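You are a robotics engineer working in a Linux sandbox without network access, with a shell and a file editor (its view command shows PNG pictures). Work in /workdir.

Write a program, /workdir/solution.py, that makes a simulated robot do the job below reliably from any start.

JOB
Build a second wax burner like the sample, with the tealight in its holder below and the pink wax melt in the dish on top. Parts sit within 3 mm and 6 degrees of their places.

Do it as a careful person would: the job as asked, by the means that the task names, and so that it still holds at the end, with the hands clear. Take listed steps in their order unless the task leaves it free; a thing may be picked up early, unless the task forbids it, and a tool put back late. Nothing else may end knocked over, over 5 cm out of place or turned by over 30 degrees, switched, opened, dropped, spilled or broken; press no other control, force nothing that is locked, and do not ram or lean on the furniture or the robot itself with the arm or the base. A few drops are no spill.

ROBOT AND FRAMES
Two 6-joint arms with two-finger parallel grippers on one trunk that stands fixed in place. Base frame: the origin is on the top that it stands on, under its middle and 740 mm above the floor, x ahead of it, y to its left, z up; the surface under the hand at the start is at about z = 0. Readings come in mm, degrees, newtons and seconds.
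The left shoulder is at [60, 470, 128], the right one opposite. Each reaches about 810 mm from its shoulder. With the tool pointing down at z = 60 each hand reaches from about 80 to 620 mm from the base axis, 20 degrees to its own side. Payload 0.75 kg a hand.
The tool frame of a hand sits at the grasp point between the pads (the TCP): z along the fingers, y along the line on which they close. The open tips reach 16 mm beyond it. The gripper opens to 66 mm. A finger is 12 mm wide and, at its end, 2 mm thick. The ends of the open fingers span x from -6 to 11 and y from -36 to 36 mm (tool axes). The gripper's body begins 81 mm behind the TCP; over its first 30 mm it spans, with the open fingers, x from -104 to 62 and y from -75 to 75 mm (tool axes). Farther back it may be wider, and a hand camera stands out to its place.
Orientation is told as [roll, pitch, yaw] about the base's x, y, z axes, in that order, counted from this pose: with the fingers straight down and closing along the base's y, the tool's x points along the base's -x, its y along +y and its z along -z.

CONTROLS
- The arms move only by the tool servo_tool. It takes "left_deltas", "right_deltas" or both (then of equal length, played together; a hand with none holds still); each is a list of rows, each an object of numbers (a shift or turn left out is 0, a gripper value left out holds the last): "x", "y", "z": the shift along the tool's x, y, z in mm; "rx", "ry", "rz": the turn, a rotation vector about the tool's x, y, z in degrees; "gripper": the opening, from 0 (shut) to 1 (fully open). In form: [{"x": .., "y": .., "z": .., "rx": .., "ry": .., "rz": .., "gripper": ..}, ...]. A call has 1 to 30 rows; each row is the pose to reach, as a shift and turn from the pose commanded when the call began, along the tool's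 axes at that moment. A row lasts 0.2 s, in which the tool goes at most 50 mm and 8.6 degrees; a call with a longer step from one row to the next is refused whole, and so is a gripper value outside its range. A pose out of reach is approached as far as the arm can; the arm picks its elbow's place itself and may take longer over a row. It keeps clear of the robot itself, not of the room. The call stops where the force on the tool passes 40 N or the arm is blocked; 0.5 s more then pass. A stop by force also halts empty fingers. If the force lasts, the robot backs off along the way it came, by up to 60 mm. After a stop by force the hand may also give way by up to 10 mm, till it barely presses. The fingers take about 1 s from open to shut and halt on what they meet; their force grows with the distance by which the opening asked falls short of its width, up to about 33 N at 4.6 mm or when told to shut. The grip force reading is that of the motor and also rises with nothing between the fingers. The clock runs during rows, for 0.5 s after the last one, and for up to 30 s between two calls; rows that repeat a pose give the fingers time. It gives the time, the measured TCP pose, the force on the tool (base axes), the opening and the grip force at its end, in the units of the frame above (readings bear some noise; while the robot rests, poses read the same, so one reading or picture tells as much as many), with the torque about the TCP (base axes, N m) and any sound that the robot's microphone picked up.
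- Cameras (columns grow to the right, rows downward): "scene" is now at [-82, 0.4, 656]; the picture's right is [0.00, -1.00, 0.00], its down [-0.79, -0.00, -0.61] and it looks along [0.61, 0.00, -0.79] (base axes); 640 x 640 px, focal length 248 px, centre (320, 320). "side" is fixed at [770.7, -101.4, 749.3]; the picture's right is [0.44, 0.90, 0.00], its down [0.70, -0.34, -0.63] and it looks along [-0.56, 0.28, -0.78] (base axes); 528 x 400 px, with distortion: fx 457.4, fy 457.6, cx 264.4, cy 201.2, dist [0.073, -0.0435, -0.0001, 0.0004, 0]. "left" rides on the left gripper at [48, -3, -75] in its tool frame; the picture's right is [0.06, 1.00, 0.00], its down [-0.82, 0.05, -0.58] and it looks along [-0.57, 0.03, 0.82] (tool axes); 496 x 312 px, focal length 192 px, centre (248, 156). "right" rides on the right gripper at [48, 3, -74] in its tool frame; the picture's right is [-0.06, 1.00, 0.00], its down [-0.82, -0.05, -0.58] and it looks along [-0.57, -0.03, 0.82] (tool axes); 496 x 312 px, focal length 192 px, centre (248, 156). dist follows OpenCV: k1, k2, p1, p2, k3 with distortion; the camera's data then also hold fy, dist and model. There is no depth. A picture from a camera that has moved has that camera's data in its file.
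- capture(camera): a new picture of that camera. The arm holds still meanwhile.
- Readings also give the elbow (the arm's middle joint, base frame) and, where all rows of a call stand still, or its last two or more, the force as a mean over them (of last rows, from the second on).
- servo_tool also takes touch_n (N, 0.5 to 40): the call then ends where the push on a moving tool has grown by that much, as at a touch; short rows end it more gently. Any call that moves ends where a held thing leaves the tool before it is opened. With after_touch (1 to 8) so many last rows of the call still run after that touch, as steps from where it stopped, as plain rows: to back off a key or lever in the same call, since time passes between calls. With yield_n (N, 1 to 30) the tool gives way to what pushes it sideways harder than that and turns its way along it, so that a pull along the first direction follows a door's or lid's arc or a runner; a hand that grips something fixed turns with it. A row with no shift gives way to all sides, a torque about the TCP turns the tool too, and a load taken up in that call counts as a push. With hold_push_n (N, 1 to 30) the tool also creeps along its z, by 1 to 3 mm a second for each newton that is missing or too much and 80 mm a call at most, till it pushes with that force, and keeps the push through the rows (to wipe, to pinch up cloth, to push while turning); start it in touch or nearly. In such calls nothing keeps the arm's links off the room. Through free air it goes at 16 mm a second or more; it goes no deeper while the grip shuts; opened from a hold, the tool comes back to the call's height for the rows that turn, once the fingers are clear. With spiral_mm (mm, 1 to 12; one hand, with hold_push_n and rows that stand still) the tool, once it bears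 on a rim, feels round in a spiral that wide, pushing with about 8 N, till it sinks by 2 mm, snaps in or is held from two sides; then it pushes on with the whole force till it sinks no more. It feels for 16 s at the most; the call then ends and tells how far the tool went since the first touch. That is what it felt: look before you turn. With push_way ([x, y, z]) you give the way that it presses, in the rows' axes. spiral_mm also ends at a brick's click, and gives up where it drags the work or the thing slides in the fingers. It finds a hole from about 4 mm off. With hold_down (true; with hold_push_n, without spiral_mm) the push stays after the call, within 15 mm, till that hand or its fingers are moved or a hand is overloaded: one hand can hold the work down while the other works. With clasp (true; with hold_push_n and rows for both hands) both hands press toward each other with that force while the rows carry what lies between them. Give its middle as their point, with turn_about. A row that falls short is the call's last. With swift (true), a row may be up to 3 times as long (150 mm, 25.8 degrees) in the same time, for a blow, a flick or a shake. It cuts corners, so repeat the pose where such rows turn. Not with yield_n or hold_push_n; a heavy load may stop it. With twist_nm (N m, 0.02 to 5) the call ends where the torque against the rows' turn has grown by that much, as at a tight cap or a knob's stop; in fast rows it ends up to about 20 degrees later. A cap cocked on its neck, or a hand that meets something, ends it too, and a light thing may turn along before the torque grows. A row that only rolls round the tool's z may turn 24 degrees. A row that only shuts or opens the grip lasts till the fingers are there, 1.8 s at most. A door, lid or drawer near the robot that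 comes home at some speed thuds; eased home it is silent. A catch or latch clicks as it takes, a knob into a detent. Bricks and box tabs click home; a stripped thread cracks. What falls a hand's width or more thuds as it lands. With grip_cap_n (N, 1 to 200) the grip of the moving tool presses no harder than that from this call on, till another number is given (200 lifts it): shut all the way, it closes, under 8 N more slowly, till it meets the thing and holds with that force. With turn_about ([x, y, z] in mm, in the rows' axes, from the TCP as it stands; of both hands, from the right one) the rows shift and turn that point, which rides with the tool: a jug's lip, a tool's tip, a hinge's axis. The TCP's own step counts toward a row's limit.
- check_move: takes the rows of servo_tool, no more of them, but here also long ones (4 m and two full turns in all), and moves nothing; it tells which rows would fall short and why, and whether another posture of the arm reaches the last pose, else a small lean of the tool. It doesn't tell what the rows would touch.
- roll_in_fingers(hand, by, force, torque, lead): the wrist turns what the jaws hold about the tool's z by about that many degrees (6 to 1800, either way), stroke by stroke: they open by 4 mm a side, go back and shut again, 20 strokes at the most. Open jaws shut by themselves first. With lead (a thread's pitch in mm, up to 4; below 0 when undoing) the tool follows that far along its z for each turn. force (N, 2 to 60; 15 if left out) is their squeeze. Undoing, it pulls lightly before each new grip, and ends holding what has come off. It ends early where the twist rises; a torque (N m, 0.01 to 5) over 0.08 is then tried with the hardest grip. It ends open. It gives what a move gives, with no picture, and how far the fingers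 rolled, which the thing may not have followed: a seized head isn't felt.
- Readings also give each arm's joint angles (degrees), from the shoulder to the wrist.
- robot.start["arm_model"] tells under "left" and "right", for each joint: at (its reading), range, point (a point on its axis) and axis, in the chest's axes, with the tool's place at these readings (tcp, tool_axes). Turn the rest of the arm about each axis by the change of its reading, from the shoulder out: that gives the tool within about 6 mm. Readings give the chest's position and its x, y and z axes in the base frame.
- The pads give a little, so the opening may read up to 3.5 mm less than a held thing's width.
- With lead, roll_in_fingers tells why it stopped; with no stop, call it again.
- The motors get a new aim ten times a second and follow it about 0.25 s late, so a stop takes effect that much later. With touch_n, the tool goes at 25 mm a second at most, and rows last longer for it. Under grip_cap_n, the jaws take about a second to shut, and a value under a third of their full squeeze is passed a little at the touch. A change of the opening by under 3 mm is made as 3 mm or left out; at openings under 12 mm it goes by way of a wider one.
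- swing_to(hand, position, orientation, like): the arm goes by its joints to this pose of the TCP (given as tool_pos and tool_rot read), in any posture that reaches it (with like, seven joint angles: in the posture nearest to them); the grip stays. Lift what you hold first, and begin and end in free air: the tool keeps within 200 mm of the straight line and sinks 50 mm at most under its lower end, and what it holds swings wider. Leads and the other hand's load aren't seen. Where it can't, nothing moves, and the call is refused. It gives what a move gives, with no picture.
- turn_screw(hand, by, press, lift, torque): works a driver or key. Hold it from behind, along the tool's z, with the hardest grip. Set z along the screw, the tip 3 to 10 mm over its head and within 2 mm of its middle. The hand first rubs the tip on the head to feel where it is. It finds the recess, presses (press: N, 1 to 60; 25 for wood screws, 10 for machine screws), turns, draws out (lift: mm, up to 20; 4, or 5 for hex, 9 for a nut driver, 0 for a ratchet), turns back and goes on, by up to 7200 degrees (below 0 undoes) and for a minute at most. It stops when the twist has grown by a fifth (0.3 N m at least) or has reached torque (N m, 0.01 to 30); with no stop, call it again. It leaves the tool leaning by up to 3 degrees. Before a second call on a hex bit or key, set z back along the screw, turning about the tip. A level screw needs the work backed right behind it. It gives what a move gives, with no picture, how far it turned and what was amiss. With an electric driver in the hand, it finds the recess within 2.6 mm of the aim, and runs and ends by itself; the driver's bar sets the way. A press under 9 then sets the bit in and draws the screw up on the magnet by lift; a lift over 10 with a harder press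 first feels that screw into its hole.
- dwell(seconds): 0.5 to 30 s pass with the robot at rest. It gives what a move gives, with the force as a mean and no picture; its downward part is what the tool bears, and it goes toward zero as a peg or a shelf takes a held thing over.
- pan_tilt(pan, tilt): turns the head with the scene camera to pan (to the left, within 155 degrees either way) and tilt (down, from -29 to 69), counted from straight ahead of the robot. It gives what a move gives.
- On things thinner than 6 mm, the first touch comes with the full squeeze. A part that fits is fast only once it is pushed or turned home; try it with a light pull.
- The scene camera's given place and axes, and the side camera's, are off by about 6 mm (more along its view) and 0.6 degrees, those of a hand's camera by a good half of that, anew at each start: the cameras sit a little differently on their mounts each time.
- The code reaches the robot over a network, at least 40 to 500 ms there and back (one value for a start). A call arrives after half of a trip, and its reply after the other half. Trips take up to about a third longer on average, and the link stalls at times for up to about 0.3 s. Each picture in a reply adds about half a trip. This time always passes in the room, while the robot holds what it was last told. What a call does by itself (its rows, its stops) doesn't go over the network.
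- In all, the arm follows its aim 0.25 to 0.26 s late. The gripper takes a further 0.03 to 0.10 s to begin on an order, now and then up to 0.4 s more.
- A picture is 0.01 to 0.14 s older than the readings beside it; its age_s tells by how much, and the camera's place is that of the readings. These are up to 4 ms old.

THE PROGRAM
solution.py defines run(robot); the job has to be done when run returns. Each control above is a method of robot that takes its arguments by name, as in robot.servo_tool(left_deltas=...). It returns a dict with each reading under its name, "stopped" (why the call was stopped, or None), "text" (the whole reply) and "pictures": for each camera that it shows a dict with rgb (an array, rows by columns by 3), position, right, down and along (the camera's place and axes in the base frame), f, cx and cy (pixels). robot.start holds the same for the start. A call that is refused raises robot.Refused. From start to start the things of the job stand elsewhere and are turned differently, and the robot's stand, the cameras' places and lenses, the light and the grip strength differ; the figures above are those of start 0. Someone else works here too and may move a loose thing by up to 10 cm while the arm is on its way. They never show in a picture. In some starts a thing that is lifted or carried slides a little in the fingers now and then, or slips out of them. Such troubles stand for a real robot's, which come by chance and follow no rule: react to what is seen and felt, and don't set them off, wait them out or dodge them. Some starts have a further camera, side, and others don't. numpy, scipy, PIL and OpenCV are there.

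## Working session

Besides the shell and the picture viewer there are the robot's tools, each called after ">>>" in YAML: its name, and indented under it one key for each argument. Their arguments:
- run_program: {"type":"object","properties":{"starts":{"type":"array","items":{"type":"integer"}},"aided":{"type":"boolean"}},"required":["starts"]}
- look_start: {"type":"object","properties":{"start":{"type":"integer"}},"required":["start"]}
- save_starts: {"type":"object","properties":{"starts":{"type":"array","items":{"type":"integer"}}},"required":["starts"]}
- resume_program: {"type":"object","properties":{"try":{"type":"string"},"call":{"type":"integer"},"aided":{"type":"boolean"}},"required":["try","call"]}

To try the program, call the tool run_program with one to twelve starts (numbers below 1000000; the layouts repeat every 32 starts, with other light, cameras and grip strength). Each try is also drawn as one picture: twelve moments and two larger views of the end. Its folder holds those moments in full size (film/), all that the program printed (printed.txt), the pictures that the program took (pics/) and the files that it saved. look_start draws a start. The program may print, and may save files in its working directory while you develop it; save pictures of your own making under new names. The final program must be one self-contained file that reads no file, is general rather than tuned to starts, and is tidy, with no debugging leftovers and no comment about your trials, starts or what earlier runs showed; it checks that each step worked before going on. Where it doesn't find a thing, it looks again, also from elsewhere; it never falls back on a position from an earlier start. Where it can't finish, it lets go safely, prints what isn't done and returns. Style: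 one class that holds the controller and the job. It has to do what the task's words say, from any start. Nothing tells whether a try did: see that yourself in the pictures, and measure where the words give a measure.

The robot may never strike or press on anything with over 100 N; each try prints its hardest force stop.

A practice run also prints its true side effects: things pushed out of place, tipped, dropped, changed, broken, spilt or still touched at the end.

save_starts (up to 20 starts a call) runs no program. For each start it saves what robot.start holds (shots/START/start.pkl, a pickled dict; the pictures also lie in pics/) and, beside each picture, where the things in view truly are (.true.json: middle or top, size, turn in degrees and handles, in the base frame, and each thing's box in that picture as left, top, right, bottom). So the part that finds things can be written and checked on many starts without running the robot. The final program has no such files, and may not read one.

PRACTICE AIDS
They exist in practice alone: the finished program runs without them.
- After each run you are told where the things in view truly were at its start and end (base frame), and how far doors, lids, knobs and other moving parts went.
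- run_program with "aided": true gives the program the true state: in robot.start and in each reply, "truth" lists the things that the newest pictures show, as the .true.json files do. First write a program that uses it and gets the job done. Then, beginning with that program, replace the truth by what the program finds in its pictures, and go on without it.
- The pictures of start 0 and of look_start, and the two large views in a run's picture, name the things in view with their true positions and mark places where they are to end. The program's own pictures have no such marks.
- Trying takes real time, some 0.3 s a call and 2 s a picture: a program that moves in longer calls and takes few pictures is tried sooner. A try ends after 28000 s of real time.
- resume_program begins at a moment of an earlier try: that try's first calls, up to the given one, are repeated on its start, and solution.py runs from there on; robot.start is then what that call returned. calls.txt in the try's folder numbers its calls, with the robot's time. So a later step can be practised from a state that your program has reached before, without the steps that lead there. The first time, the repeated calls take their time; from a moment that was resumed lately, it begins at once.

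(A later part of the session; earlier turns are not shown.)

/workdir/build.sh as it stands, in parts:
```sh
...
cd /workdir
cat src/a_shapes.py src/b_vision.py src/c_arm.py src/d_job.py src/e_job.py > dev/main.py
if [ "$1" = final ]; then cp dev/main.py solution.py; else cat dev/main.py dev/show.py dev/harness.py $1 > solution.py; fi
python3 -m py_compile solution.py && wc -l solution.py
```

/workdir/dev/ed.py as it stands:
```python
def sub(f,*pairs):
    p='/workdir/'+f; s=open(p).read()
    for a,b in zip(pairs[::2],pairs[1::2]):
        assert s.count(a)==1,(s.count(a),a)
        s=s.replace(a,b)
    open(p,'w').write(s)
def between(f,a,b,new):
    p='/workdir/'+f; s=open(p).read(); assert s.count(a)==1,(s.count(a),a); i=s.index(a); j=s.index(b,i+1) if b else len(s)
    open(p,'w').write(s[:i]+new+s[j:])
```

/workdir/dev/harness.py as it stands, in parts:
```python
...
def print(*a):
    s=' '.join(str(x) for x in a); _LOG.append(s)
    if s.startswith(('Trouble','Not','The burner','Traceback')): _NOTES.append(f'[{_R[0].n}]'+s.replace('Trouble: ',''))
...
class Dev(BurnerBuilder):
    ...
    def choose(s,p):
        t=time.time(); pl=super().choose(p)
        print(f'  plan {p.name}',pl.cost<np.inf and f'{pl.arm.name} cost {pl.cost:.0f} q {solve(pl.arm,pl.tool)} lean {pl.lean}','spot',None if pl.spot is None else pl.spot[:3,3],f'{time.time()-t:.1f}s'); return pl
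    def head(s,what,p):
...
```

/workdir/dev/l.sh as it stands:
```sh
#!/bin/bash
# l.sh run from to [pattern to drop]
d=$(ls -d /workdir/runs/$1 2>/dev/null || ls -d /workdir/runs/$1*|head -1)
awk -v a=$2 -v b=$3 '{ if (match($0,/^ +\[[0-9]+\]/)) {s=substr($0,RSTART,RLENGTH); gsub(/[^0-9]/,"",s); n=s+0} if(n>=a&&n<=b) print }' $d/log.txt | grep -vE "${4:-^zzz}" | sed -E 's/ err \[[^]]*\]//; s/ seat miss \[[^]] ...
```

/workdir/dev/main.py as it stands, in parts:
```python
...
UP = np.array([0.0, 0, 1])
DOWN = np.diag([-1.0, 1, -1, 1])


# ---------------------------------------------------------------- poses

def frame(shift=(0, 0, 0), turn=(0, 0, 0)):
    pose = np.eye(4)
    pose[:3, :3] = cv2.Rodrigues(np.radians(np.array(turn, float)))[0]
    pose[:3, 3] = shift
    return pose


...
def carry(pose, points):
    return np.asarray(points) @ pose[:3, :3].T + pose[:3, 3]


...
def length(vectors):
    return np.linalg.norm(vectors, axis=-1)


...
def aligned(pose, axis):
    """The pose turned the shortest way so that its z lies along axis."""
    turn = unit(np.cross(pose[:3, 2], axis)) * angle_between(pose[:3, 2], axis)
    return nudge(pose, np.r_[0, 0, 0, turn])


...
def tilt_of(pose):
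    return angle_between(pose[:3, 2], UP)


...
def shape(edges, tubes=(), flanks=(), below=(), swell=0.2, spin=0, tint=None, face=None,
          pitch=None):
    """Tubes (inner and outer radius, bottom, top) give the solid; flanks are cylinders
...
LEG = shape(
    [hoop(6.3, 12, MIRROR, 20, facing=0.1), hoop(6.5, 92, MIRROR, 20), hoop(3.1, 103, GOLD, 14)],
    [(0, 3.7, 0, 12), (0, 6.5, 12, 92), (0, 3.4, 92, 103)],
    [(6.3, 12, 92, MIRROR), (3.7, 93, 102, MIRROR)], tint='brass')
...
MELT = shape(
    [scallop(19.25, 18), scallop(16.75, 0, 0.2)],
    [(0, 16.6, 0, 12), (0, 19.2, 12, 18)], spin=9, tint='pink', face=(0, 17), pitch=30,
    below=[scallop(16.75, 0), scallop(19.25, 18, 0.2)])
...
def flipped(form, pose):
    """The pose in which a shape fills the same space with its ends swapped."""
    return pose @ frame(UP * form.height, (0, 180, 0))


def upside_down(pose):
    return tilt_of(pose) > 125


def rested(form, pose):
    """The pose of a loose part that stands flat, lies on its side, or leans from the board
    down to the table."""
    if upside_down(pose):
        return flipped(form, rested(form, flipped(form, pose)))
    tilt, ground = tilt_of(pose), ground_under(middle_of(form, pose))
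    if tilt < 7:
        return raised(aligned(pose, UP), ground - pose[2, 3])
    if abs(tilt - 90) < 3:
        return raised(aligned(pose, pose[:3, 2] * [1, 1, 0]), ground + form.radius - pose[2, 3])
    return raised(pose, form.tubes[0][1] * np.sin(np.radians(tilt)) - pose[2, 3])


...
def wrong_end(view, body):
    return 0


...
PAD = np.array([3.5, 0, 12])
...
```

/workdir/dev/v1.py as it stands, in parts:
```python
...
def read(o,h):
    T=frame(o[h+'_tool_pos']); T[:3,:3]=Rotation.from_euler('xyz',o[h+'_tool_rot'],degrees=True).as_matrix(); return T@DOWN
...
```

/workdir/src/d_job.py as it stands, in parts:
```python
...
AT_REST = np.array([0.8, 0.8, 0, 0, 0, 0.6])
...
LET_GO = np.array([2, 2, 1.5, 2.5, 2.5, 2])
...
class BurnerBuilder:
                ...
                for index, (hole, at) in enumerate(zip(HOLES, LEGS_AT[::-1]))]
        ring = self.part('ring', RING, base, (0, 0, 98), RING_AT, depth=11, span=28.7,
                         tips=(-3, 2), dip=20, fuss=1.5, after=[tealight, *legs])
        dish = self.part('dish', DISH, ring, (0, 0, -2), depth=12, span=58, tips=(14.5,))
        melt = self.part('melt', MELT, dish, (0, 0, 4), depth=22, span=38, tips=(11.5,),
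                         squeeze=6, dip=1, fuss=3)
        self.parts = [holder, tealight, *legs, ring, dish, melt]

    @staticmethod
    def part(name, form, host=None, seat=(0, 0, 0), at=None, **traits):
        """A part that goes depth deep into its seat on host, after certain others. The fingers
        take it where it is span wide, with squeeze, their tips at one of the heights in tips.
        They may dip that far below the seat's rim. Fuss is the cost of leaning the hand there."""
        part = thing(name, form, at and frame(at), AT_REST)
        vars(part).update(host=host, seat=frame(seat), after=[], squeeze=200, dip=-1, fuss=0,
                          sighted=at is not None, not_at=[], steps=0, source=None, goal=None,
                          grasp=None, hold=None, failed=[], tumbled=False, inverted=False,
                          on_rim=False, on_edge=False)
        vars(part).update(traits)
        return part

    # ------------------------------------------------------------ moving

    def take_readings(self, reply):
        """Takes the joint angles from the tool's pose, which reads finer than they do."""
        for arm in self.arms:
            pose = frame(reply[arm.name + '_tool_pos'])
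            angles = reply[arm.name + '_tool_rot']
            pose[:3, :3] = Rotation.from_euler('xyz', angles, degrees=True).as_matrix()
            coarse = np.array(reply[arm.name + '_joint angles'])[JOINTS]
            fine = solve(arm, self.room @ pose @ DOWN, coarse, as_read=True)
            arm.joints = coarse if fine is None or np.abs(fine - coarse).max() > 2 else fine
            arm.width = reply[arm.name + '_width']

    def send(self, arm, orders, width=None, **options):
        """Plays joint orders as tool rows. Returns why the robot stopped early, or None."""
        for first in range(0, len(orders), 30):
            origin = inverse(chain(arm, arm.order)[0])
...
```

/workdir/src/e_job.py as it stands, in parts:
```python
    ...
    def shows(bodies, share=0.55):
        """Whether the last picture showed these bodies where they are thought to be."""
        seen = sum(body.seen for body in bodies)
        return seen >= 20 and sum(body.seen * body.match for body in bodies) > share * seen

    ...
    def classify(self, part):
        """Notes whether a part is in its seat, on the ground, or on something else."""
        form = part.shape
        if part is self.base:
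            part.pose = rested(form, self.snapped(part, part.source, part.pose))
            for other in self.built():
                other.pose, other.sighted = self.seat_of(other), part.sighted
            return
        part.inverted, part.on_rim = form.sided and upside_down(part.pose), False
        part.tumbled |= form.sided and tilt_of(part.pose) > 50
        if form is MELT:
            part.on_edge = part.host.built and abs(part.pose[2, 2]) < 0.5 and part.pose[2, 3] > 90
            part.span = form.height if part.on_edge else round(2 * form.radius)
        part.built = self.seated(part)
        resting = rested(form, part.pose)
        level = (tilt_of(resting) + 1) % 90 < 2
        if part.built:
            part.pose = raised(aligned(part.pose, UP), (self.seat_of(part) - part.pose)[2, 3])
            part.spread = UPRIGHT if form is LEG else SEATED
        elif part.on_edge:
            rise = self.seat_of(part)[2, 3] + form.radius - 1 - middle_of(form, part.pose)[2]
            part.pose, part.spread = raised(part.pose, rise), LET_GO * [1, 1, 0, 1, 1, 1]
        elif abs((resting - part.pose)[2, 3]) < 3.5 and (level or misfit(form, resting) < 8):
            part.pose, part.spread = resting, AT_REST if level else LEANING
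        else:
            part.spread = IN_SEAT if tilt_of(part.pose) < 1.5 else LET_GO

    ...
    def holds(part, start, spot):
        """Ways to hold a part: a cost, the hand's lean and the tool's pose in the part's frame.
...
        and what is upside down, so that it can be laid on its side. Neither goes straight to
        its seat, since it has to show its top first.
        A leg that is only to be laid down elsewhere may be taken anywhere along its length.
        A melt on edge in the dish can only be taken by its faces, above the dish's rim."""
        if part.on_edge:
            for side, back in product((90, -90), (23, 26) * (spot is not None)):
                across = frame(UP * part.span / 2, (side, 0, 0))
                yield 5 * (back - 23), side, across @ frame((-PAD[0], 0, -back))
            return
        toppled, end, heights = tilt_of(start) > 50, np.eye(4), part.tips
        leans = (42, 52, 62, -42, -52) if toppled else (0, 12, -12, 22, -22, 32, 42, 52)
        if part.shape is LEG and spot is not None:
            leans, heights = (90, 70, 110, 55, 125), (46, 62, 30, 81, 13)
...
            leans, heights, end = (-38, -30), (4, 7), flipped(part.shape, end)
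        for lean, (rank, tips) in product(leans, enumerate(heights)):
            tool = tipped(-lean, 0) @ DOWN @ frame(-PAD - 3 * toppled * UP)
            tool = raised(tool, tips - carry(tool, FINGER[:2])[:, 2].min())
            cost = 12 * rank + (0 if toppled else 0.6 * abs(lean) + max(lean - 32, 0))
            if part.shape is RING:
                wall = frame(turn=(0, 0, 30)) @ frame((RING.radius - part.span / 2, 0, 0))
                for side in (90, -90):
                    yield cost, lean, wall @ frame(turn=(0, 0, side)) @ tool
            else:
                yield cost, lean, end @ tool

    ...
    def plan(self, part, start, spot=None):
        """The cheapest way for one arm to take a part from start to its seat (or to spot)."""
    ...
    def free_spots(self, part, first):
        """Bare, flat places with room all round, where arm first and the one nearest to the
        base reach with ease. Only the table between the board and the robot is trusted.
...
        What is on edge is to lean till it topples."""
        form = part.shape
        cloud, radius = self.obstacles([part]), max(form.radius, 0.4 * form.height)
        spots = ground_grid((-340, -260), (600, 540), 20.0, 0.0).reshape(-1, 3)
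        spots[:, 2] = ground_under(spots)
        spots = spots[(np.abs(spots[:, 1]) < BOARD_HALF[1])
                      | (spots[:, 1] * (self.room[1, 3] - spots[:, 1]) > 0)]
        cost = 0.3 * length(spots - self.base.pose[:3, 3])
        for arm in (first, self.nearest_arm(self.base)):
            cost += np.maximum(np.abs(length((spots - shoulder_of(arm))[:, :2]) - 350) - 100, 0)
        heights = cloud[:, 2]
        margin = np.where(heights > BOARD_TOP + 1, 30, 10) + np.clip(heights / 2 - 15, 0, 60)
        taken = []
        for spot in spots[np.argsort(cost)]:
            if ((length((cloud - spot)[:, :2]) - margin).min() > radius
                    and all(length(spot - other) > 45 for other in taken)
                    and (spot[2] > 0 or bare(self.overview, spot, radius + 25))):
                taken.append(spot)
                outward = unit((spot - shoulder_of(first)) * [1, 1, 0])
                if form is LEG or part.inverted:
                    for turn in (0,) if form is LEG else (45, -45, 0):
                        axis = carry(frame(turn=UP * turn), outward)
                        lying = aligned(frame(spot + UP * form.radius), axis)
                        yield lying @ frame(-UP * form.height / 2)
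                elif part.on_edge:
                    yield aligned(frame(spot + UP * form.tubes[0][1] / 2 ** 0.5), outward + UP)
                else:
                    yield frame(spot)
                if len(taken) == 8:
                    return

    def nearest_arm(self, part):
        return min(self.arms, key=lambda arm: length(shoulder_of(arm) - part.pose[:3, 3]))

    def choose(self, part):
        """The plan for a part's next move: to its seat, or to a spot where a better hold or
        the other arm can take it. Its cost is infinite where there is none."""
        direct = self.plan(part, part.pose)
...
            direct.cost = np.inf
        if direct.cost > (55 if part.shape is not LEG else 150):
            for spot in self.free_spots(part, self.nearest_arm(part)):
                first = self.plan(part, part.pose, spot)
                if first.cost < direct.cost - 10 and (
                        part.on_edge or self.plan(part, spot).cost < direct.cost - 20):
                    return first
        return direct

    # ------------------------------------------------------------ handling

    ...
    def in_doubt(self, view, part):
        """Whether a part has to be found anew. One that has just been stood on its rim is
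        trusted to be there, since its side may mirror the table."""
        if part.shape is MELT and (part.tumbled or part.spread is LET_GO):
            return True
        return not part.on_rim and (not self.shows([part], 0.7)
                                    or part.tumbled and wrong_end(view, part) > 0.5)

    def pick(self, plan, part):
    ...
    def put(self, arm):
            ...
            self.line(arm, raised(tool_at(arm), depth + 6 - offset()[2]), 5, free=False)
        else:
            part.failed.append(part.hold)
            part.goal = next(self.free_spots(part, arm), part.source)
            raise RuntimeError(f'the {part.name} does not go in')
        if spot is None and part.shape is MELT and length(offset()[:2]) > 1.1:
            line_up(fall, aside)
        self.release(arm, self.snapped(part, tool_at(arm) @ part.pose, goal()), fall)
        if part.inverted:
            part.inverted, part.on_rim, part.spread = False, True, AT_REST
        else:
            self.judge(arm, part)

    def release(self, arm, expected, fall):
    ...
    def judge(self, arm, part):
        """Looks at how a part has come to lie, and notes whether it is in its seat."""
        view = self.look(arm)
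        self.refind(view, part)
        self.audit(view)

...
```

>>> run_program:
  starts: [0,5,12,14]
  aided: true

```text
start 0: the program ran to its end; ended at 403 s after 222 calls; force stops 0; side effects: none; picture: runs/054_start0/film.png
truly, at the start (base frame, mm): burner base middle [368.0, 184.0, 18.0], turned 86.0 degrees; brass leg middle [448.0, 291.0, 65.0], turned 86.0 degrees; brass leg middle [398.0, 294.0, 65.0], turned 86.0 degrees; brass leg middle [348.0, 297.0, 65.0], turned 86.0 degrees; tealight holder middle [465.0, 120.0, 18.0], turned 86.0 degrees; white tealight middle [377.0, -91.0, 21.0], turned 53.0 degrees; burner ring middle [363.0, 42.0, 23.0], turned 86.0 degrees; melt dish middle [251.0, -108.0, 13.0], turned -75.0 degrees; pink wax melt middle [452.0, -67.0, 18.0], turned -41.0 degrees; sample burner middle [380.0, 412.0, 70.0], turned 86.0 degrees; teal kit board middle [406.0, 182.0, 15.0], turned 86.0 degrees
truly, at the end (base frame, mm): burner base middle [369.0, 184.0, 18.0], turned 86.0 degrees; brass leg middle [392.0, 219.0, 67.0], turned 56.0 degrees; brass leg middle [388.0, 146.0, 67.0], turned 71.0 degrees; brass leg middle [327.0, 186.0, 67.0], turned 72.0 degrees; tealight holder middle [369.0, 184.0, 31.0], turned -92.0 degrees; white tealight middle [257.0, 232.0, 19.0], turned -56.0 degrees; burner ring middle [363.0, 42.0, 23.0], turned 86.0 degrees; melt dish middle [251.0, -108.0, 13.0], turned -75.0 degrees; pink wax melt middle [452.0, -67.0, 18.0], turned -41.0 degrees; sample burner middle [380.0, 412.0, 70.0], turned 86.0 degrees; purple t-shirt middle [334.0, -502.0, 33.0], its own corners (two of the hem, then the upper outer ends) [[361.0, -458.0, 35.0], [370.0, -481.0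, 1.0], [328.0, -542.0, 1.0], [310.0, -385.0, 11.0]], the middle of its top edge [272.0, -495.0, 2.0], 18% lying open; teal kit board middle [406.0, 182.0, 15.0], turned 86.0 degrees; red tape gun middle [196.0, 729.0, 29.0], turned 100.0 degrees
[26]INJECT holder | [31]holder slipped | 180/180 | 0/0 | [115]INJECT tealight | [120]tealight slipped | 180/180 | 142/90 | 120/90 | 120/90 | [222]Not done: tealight, ring, dish, melt calls 222 time 402.9 cpu 43

start 5: the program ran to its end; ended at 871 s after 439 calls; force stops 0; side effects: none; picture: runs/054_start5/film.png
truly, at the start (base frame, mm): burner base middle [359.0, 241.0, 18.0], turned 84.0 degrees; brass leg middle [444.0, 344.0, 65.0], turned 84.0 degrees; brass leg middle [394.0, 350.0, 65.0], turned 84.0 degrees; brass leg middle [345.0, 355.0, 65.0], turned 84.0 degrees; tealight holder middle [453.0, 172.0, 18.0], turned 84.0 degrees; white tealight middle [420.0, -84.0, 16.0], turned -126.0 degrees; burner ring middle [347.0, 99.0, 23.0], turned 84.0 degrees; melt dish middle [256.0, 4.0, 20.0], turned 78.0 degrees; pink wax melt middle [492.0, 44.0, 15.0], turned -177.0 degrees; sample burner middle [382.0, 468.0, 70.0], turned 84.0 degrees; teal kit board middle [397.0, 237.0, 15.0], turned 84.0 degrees; red tape gun middle [196.0, 729.0, 29.0], turned 100.0 degrees
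truly, at the end (base frame, mm): burner base middle [360.0, 241.0, 18.0], turned 84.0 degrees; brass leg middle [384.0, 275.0, 67.0], turned 98.0 degrees; brass leg middle [377.0, 202.0, 67.0], turned 68.0 degrees; brass leg middle [318.0, 245.0, 67.0], turned 69.0 degrees; tealight holder middle [360.0, 241.0, 31.0], turned -79.0 degrees; white tealight middle [360.0, 241.0, 38.0], turned -50.0 degrees; burner ring middle [360.0, 241.0, 112.0], turned 84.0 degrees; melt dish middle [360.0, 241.0, 118.0], turned 96.0 degrees; pink wax melt middle [212.0, 220.0, 18.0], turned 156.0 degrees; sample burner middle [382.0, 468.0, 70.0], turned 84.0 degrees; purple t-shirt middle [334.0, -502.0, 33.0], its own corners (two of the hem, then the upper outer ends) [[361.0, -458.0, 35.0], [370.0, -481.0, 1.0], [328.0, -542.0, 1.0], [310.0, -385.0, 11.0]], the middle of its top edge [272.0, -495.0, 2.0], 18% lying open; teal kit board middle [397.0, 237.0, 15.0], turned 84.0 degrees; red tape gun middle [196.0, 729.0, 29.0], turned 100.0 degrees
[28]INJECT holder | [33]holder slipped | 180/180 | 0/0 | [149]INJECT tealight | [154]tealight slipped | 180/180 | 0/0 | [384]INJECT melt | [389]melt slipped | 180/180 | [420]melt lies otherwise | [426]melt lies otherwise | 84/82 | [435]melt lies otherwise | 84/82 | [439]Not done: melt calls 439 time 870.4 cpu 140

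start 12: the program ran to its end; ended at 642 s after 294 calls; force stops 0; side effects: none; picture: runs/054_start12/film.png
truly, at the start (base frame, mm): burner base middle [378.0, 189.0, 18.0], turned 89.0 degrees; brass leg middle [453.0, 300.0, 65.0], turned 89.0 degrees; brass leg middle [403.0, 300.0, 65.0], turned 89.0 degrees; brass leg middle [353.0, 301.0, 65.0], turned 89.0 degrees; tealight holder middle [477.0, 129.0, 18.0], turned 89.0 degrees; white tealight middle [446.0, -126.0, 17.0], turned 147.0 degrees; burner ring middle [379.0, 47.0, 23.0], turned 89.0 degrees; melt dish middle [493.0, -31.0, 22.0], turned -158.0 degrees; pink wax melt middle [248.0, 3.0, 9.0], turned 6.0 degrees; sample burner middle [380.0, 417.0, 70.0], turned 89.0 degrees; teal kit board middle [416.0, 188.0, 15.0], turned 89.0 degrees
truly, at the end (base frame, mm): burner base middle [379.0, 189.0, 18.0], turned 89.0 degrees; brass leg middle [400.0, 225.0, 67.0], turned 44.0 degrees; brass leg middle [399.0, 152.0, 67.0], turned 74.0 degrees; brass leg middle [337.0, 189.0, 67.0], turned 75.0 degrees; tealight holder middle [379.0, 189.0, 31.0], turned -64.0 degrees; white tealight middle [281.0, 230.0, 19.0], turned 85.0 degrees; burner ring middle [379.0, 47.0, 23.0], turned 89.0 degrees; melt dish middle [493.0, -31.0, 22.0], turned -158.0 degrees; pink wax melt middle [248.0, 3.0, 9.0], turned 6.0 degrees; sample burner middle [380.0, 417.0, 70.0], turned 89.0 degrees; purple t-shirt middle [334.0, -502.0, 33.0], its own corners (two of the hem, then the upper outer ends) [[361.0, -458.0, 35.0], [370.0, -481.0, 1.0], [328.0, -542.0, 1.0], [310.0, -385.0, 11.0]], the middle of its top edge [272.0, -495.0, 2.0], 18% lying open; teal kit board middle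 [416.0, 188.0, 15.0], turned 89.0 degrees; red tape gun middle [196.0, 729.0, 29.0], turned 100.0 degrees
[31]INJECT holder | [36]holder slipped | 180/180 | 0/0 | [160]INJECT tealight | [165]tealight slipped | 180/180 | [266]tealight is not where it was | 180/90 | 158/90 | [276]tealight is not where it was | 180/90 | 156/90 | [286]tealight is not where it was | 180/90 | 180/90 | [294]Not done: tealight, ring, dish, melt calls 294 time 642.0 cpu 47

start 14: the program ran to its end; ended at 360 s after 182 calls; force stops 0; side effects: none; picture: runs/054_start14/film.png
truly, at the start (base frame, mm): burner base middle [386.0, 190.0, 18.0], turned 84.0 degrees; brass leg middle [471.0, 293.0, 65.0], turned 84.0 degrees; brass leg middle [421.0, 299.0, 65.0], turned 84.0 degrees; brass leg middle [371.0, 304.0, 65.0], turned 84.0 degrees; tealight holder middle [507.0, -114.0, 15.0], turned 102.0 degrees; white tealight middle [498.0, 231.0, 21.0], turned 171.0 degrees; burner ring middle [374.0, 48.0, 23.0], turned 84.0 degrees; melt dish middle [508.0, 8.0, 22.0], turned -162.0 degrees; pink wax melt middle [246.0, -62.0, 9.0], turned 2.0 degrees; teal kit board middle [424.0, 186.0, 15.0], turned 84.0 degrees; sample burner middle [409.0, 417.0, 70.0], turned 84.0 degrees
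truly, at the end (base frame, mm): burner base middle [387.0, 190.0, 18.0], turned 84.0 degrees; brass leg middle [412.0, 223.0, 67.0], turned 98.0 degrees; brass leg middle [404.0, 151.0, 67.0], turned 69.0 degrees; brass leg middle [345.0, 194.0, 67.0], turned 70.0 degrees; tealight holder middle [277.0, 119.0, 24.0], turned 76.0 degrees; white tealight middle [498.0, 231.0, 21.0], turned 171.0 degrees; burner ring middle [374.0, 48.0, 23.0], turned 84.0 degrees; melt dish middle [508.0, 8.0, 22.0], turned -162.0 degrees; pink wax melt middle [246.0, -62.0, 9.0], turned 2.0 degrees; sample burner middle [409.0, 417.0, 70.0], turned 84.0 degrees; purple t-shirt middle [335.0, -502.0, 33.0], its own corners (two of the hem, then the upper outer ends) [[361.0, -458.0, 35.0], [370.0, -481.0, 1.0], [328.0, -542.0, 1.0], [310.0, -385.0, 11.0]], the middle of its top edge [272.0, -495.0, 2.0], 18% lying open; teal kit board middle [424.0, 186.0, 15.0], turned 84.0 degrees; red tape gun middle [196.0, 729.0, 29.0], turned 100.0 degrees
[56]INJECT holder | [61]holder slipped | 90/90 | 90/90 | 180/180 | 90/90 | [182]Not done: holder, tealight, ring, dish, melt calls 182 time 359.6 cpu 38
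```

```bash
cd /workdir && for r in "054_start0 120 150" "054_start14 61 120" "054_start5 389 439" "054_start12 165 200"; do set -- $r; echo "#### $r"; W=150 dev/l.sh $1 $2 $3 'miss \[|^ +(holder|tealight|melt) |look|grip|leg' | head -22; done
```

```text
#### 054_start0 120 150
Trouble: the tealight slipped out of the fingers
== tealight find 120 221.3
 search tealight True [35.3 162.4 16.] ax(-0.0,0.0) 1.00/70 TRUE [33.8 161.8 6.] tilt 180
 plan tealight left cost 45 q [73.7 21.1 114.4 -31.4 72.5 -33.8] lean -38 spot [40.1 148. 19.] 0.8s
== tealight pick 123 229.4
== tealight put 133 245.7
 plan tealight False spot None 0.7s
#### 054_start14 61 120
Trouble: the holder slipped out of the fingers
== holder find 61 124.3
 search holder True [-55.3 130.1 24.] ax(50.9,-39.1) 0.97/104 TRUE [-47.4 125.7 24.] tilt 90
 plan holder False spot None 1.0s
 plan holder False spot None 0.5s
 plan holder False spot None 0.5s
#### 054_start5 389 439
Trouble: the melt slipped out of the fingers
== melt find 389 678.1
 search melt True [-32.8 261.3 18.] ax(0.0,0.0) 1.00/72 TRUE [-32.5 261. 9.] tilt 180
 plan melt left cost 44 q [68.4 22.1 111.8 5.4 86.4 3.] lean -38 spot [-31.1 178.5 19.2] 1.1s
== melt pick 392 686.3
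 search melt True [-32.7 261.4 18.] ax(-0.0,-0.0) 1.00/72 TRUE [-32.5 261. 9.] tilt 180
 search melt True [-32.6 261.3 18.] ax(0.0,-0.0) 1.00/72 TRUE [-32.5 261. 9.] tilt 180
 search melt True [-32.7 261.4 18.] ax(-0.0,0.0) 1.00/72 TRUE [-32.5 261. 9.] tilt 180
== melt put 401 703.4
 plan melt left cost 32 q [74.8 22.1 109.1 -21.1 83.1 -14.] lean 52 spot [-40. 180. 0.] 0.9s
== melt pick 412 723.8
 search melt True [-28.1 181. 17.1] ax(-77.5,9.9) 1.00/99 TRUE [-36.2 182.2 18.] tilt 82
 search melt True [-27.9 181.1 16.6] ax(-77.2,10.0) 1.00/99 TRUE [-36.2 182.2 18.] tilt 82
Trouble: the melt lies otherwise than was thought
 plan melt left cost 23 q [67.7 26.4 102.2 -11.8 92.6 142.3] lean -42 spot [-40. 180. 0.] 0.8s
== melt pick 420 768.1
 search melt True [-24.2 181.4 16.9] ax(-77.1,10.7) 1.00/84 TRUE [-36.2 182.2 18.] tilt 82
 search melt True [-49.3 186. 23.3] ax(76.3,-9.7) 1.00/72 TRUE [-36.2 182.2 18.] tilt 82
Trouble: the melt lies otherwise than was thought
 plan melt False spot None 1.2s
== melt sight 426 783.4
 search melt True [-26.9 181.5 18.3] ax(-78.2,10.1) 1.00/102 TRUE [-36.2 182.2 18.] tilt 82
#### 054_start12 165 200
Trouble: the tealight slipped out of the fingers
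== tealight find 165 351.2
 search tealight True [35.6 164.1 16.] ax(0.0,0.0) 1.00/60 TRUE [36.1 163.7 6.] tilt 180
 plan tealight left cost 45 q [72.3 22. 112.9 -30.3 72.8 -36.3] lean -38 spot [40.2 148. 19.] 0.9s
== tealight pick 167 358.0
== tealight put 176 377.7
 plan tealight False spot None 0.8s
```

```bash
cd /workdir && python - <<'E'
import sys,re; sys.path.insert(0,'dev')
from ed import *
between('src/e_job.py','    @staticmethod\n    def holds(part, start, spot):','        for lean, (rank, tips) in product(leans','''    @staticmethod
    def holds(part, start, spot):
        """Ways to hold a part: a cost, the hand's lean and the tool's pose in the part's frame.
        What has toppled is taken aslant, near the fingertips, so that it can be set upright, or,
        if it is upside down, on its rim. What stands on its rim is taken from above.
        A leg that is only to be laid down elsewhere may be taken anywhere along its length.
        A melt on edge in the dish can only be taken by its faces, above the dish's rim."""
        if part.on_edge:
            for side, back in product((90, -90), (23, 26)):
                across = frame(UP * part.span / 2, (side, 0, 0))
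                yield 5 * (back - 23), side, across @ frame((-PAD[0], 0, -back))
            return
        toppled, end, heights = tilt_of(start) > 50, np.eye(4), part.tips
        leans = (42, 52, 62, -42, -52) if toppled else (0, 12, -12, 22, -22, 32, 42, 52)
        pad = PAD + 3 * toppled * UP
        if part.shape is LEG and spot is not None:
            leans, heights = (90, 70, 110, 55, 125), (46, 62, 30, 81, 13)
        elif part.shape.sided and upside_down(start):
            leans, heights, end = (-38, -30), (4, 7), flipped(part.shape, end)
        elif part.shape.sided and toppled:
            leans, heights, pad = (80, -80, 65, -65, 95), [heights[0] - 4], PAD
''')
sub('src/e_job.py',
"frame(-PAD - 3 * toppled * UP)","frame(-pad)",
'''        A leg, or what is upside down, is to lie there on its side, pointing outward.
        What is on edge is to lean till it topples."""
        form = part.shape
''','''        A leg is to lie there in line with the arm. What is upside down is to stand on its rim,
        and what is on its rim is to lean till it topples onto its bottom."""
        form = part.shape
        tilt = form.sided * tilt_of(part.source if part.held else part.pose)
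''')
between('src/e_job.py','                if form is LEG or part.inverted:','                if len(taken) == 8:','''                for turn in (45, -45, 0) if tilt > 50 else (0,):
                    axis = carry(frame(turn=UP * turn), outward)
                    if form is LEG or tilt > UPSIDE_DOWN:
                        lying = aligned(frame(spot + UP * form.radius), axis)
                        yield lying @ frame(-UP * form.height / 2)
                    elif tilt > 50:
                        yield aligned(frame(spot + UP * form.tubes[0][1] / 2 ** 0.5), axis + UP)
                    else:
                        yield frame(spot)
''')
between('src/e_job.py','        direct = self.plan(part, part.pose)\n','    # ------------------------------------------------------------ handling','''        spots = self.free_spots(part, self.nearest_arm(part))
        if part.shape.sided and tilt_of(part.pose) > 50:
            return min((self.plan(part, part.pose, spot) for spot in spots),
                       key=lambda plan: plan.cost, default=Record(cost=np.inf))
        direct = self.plan(part, part.pose)
        if direct.cost > (55 if part.shape is not LEG else 150):
            for spot in spots:
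                first = self.plan(part, part.pose, spot)
                if first.cost < direct.cost - 10 and self.plan(part, spot).cost < direct.cost - 20:
                    return first
        return direct

''')
sub('src/e_job.py',
'''        the other arm can take it. Its cost is infinite where there is none."""''','''        the other arm can take it, or where it is righted. Its cost is infinite if there is none."""''',
'''        if part.inverted:
            part.inverted, part.on_rim, part.spread = False, True, AT_REST
        else:
            self.judge(arm, part)
''','''        part.on_rim = part.shape.sided and abs(tilt_of(part.pose) - 90) < 1
        if part.on_rim:
            part.spread = AT_REST
        else:
            self.judge(arm, part)
''',
'''        part.inverted, part.on_rim = form.sided and upside_down(part.pose), False
''','''        part.on_rim = False
''',
'''        if part.shape is MELT and (part.tumbled or part.spread is LET_GO):
            return True
        return not part.on_rim and (not self.shows([part], 0.7)
                                    or part.tumbled and wrong_end(view, part) > 0.5)
''','''        if part.on_rim:
            return False
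        return (not self.shows([part], 0.7) or part.tumbled and wrong_end(view, part) > 0.5
                or part.shape is MELT and (part.tumbled or part.spread is LET_GO))
''',
"part.shape.sided and upside_down(start)","part.shape.sided and tilt_of(start) > UPSIDE_DOWN")
sub('src/a_shapes.py','''def upside_down(pose):
    return tilt_of(pose) > 125


''','',
'''    if upside_down(pose):
        return flipped(form, rested''','''    if tilt_of(pose) > UPSIDE_DOWN:
        return flipped(form, rested''',
'''    if upside_down(pose):
        return misfit''','''    if tilt_of(pose) > UPSIDE_DOWN:
        return misfit''',
'''DOWN = np.diag([-1.0, 1, -1, 1])
''','''DOWN = np.diag([-1.0, 1, -1, 1])
# From these tilts on, a part counts as toppled and as upside down.
TOPPLED, UPSIDE_DOWN = 50, 125
''')
sub('src/d_job.py','''tumbled=False, inverted=False,
                          on_rim=False, on_edge=False)''','''tumbled=False, on_rim=False,
                          on_edge=False)''')
s=open('src/e_job.py').read()
s,n=re.subn(r'(tilt_of\([a-z.]+\)|tilt) > 50',r'\1 > TOPPLED',s); print(n); open('src/e_job.py','w').write(s)
sub('dev/harness.py',"None if pl.spot is None else pl.spot[:3,3]","None if getattr(pl,'spot',None) is None else pl.spot[:3,3]")
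E
./build.sh dev/x8.py; awk 'length>100' dev/main.py
```

```text
8
2041 solution.py
        starts = [start] + [flipped(LEG, start)] * int(part.shape is LEG and tilt_of(start) > TOPPLED)
```

```bash
cd /workdir; ls; ls src dev; wc -l src/*.py; cat build.sh; ls runs 2>/dev/null | tail -5
```

```text
__pycache__
build.sh
dev
mont.py
pics
runs
shots
solution.py
src
src_v1
src_v2
src_v3
src_v4
src_v5
src_v6
src_v7
src_v8
src_v9
start0
summ.py
dev:
b1.py
b2.py
ba.py
ba2.py
bench.py
c1.py
cams0.pkl
cr.py
crop.py
ds.py
ds2.py
dv.py
e1.py
ed.py
explib.py
f1.py
fin.py
final_v4.py
final_v5.py
final_v7.py
fp.pkl
fp.py
fp2.py
h1.py
harness.py
hf.py
hs.py
ht.py
hv.py
j1.py
j2.py
k1.py
k2.py
k3.py
l.sh
last.py
lg.py
lg2.py
lg3.py
lg4.py
lib.py
lobe.py
m.py
main.py
main_new.py
main_v4.py
ml.py
ml2.py
ml3.py
mo.py
p1.py
p2.py
p3.py
pl.py
pl2.py
pl3.py
pl4.py
pl5.py
r1.py
r113.py
r213.py
r213b.py
r213c.py
r222.py
r_ring.py
r_ring2.py
r_wedge.py
r_wedge2.py
rel.py
rp.py
rsil.py
s.sh
seq.py
sh1.py
show.py
sl.pkl
sl.py
sl2.py
sm.py
sv.py
t1.py
t2.py
t3.py
t4.py
t5.py
t6.py
t7.py
t8.py
t9.py
truth.py
unused.py
v1.py
v2.py
vis.py
wb.py
x1.py
x2.py
x3.py
x4.py
x5.py
x6.py
x7.py
x8.py
z.py
z1.py
z2.py

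src:
a_shapes.py
b_vision.py
c_arm.py
d_job.py
e_job.py
  340 src/a_shapes.py
  386 src/b_vision.py
  149 src/c_arm.py
  232 src/d_job.py
  800 src/e_job.py
 1907 total
#!/bin/bash
cd /workdir
cat src/a_shapes.py src/b_vision.py src/c_arm.py src/d_job.py src/e_job.py > dev/main.py
if [ "$1" = final ]; then cp dev/main.py solution.py; else cat dev/main.py dev/show.py dev/harness.py $1 > solution.py; fi
python3 -m py_compile solution.py && wc -l solution.py
053_start5
054_start0
054_start12
054_start14
054_start5
```

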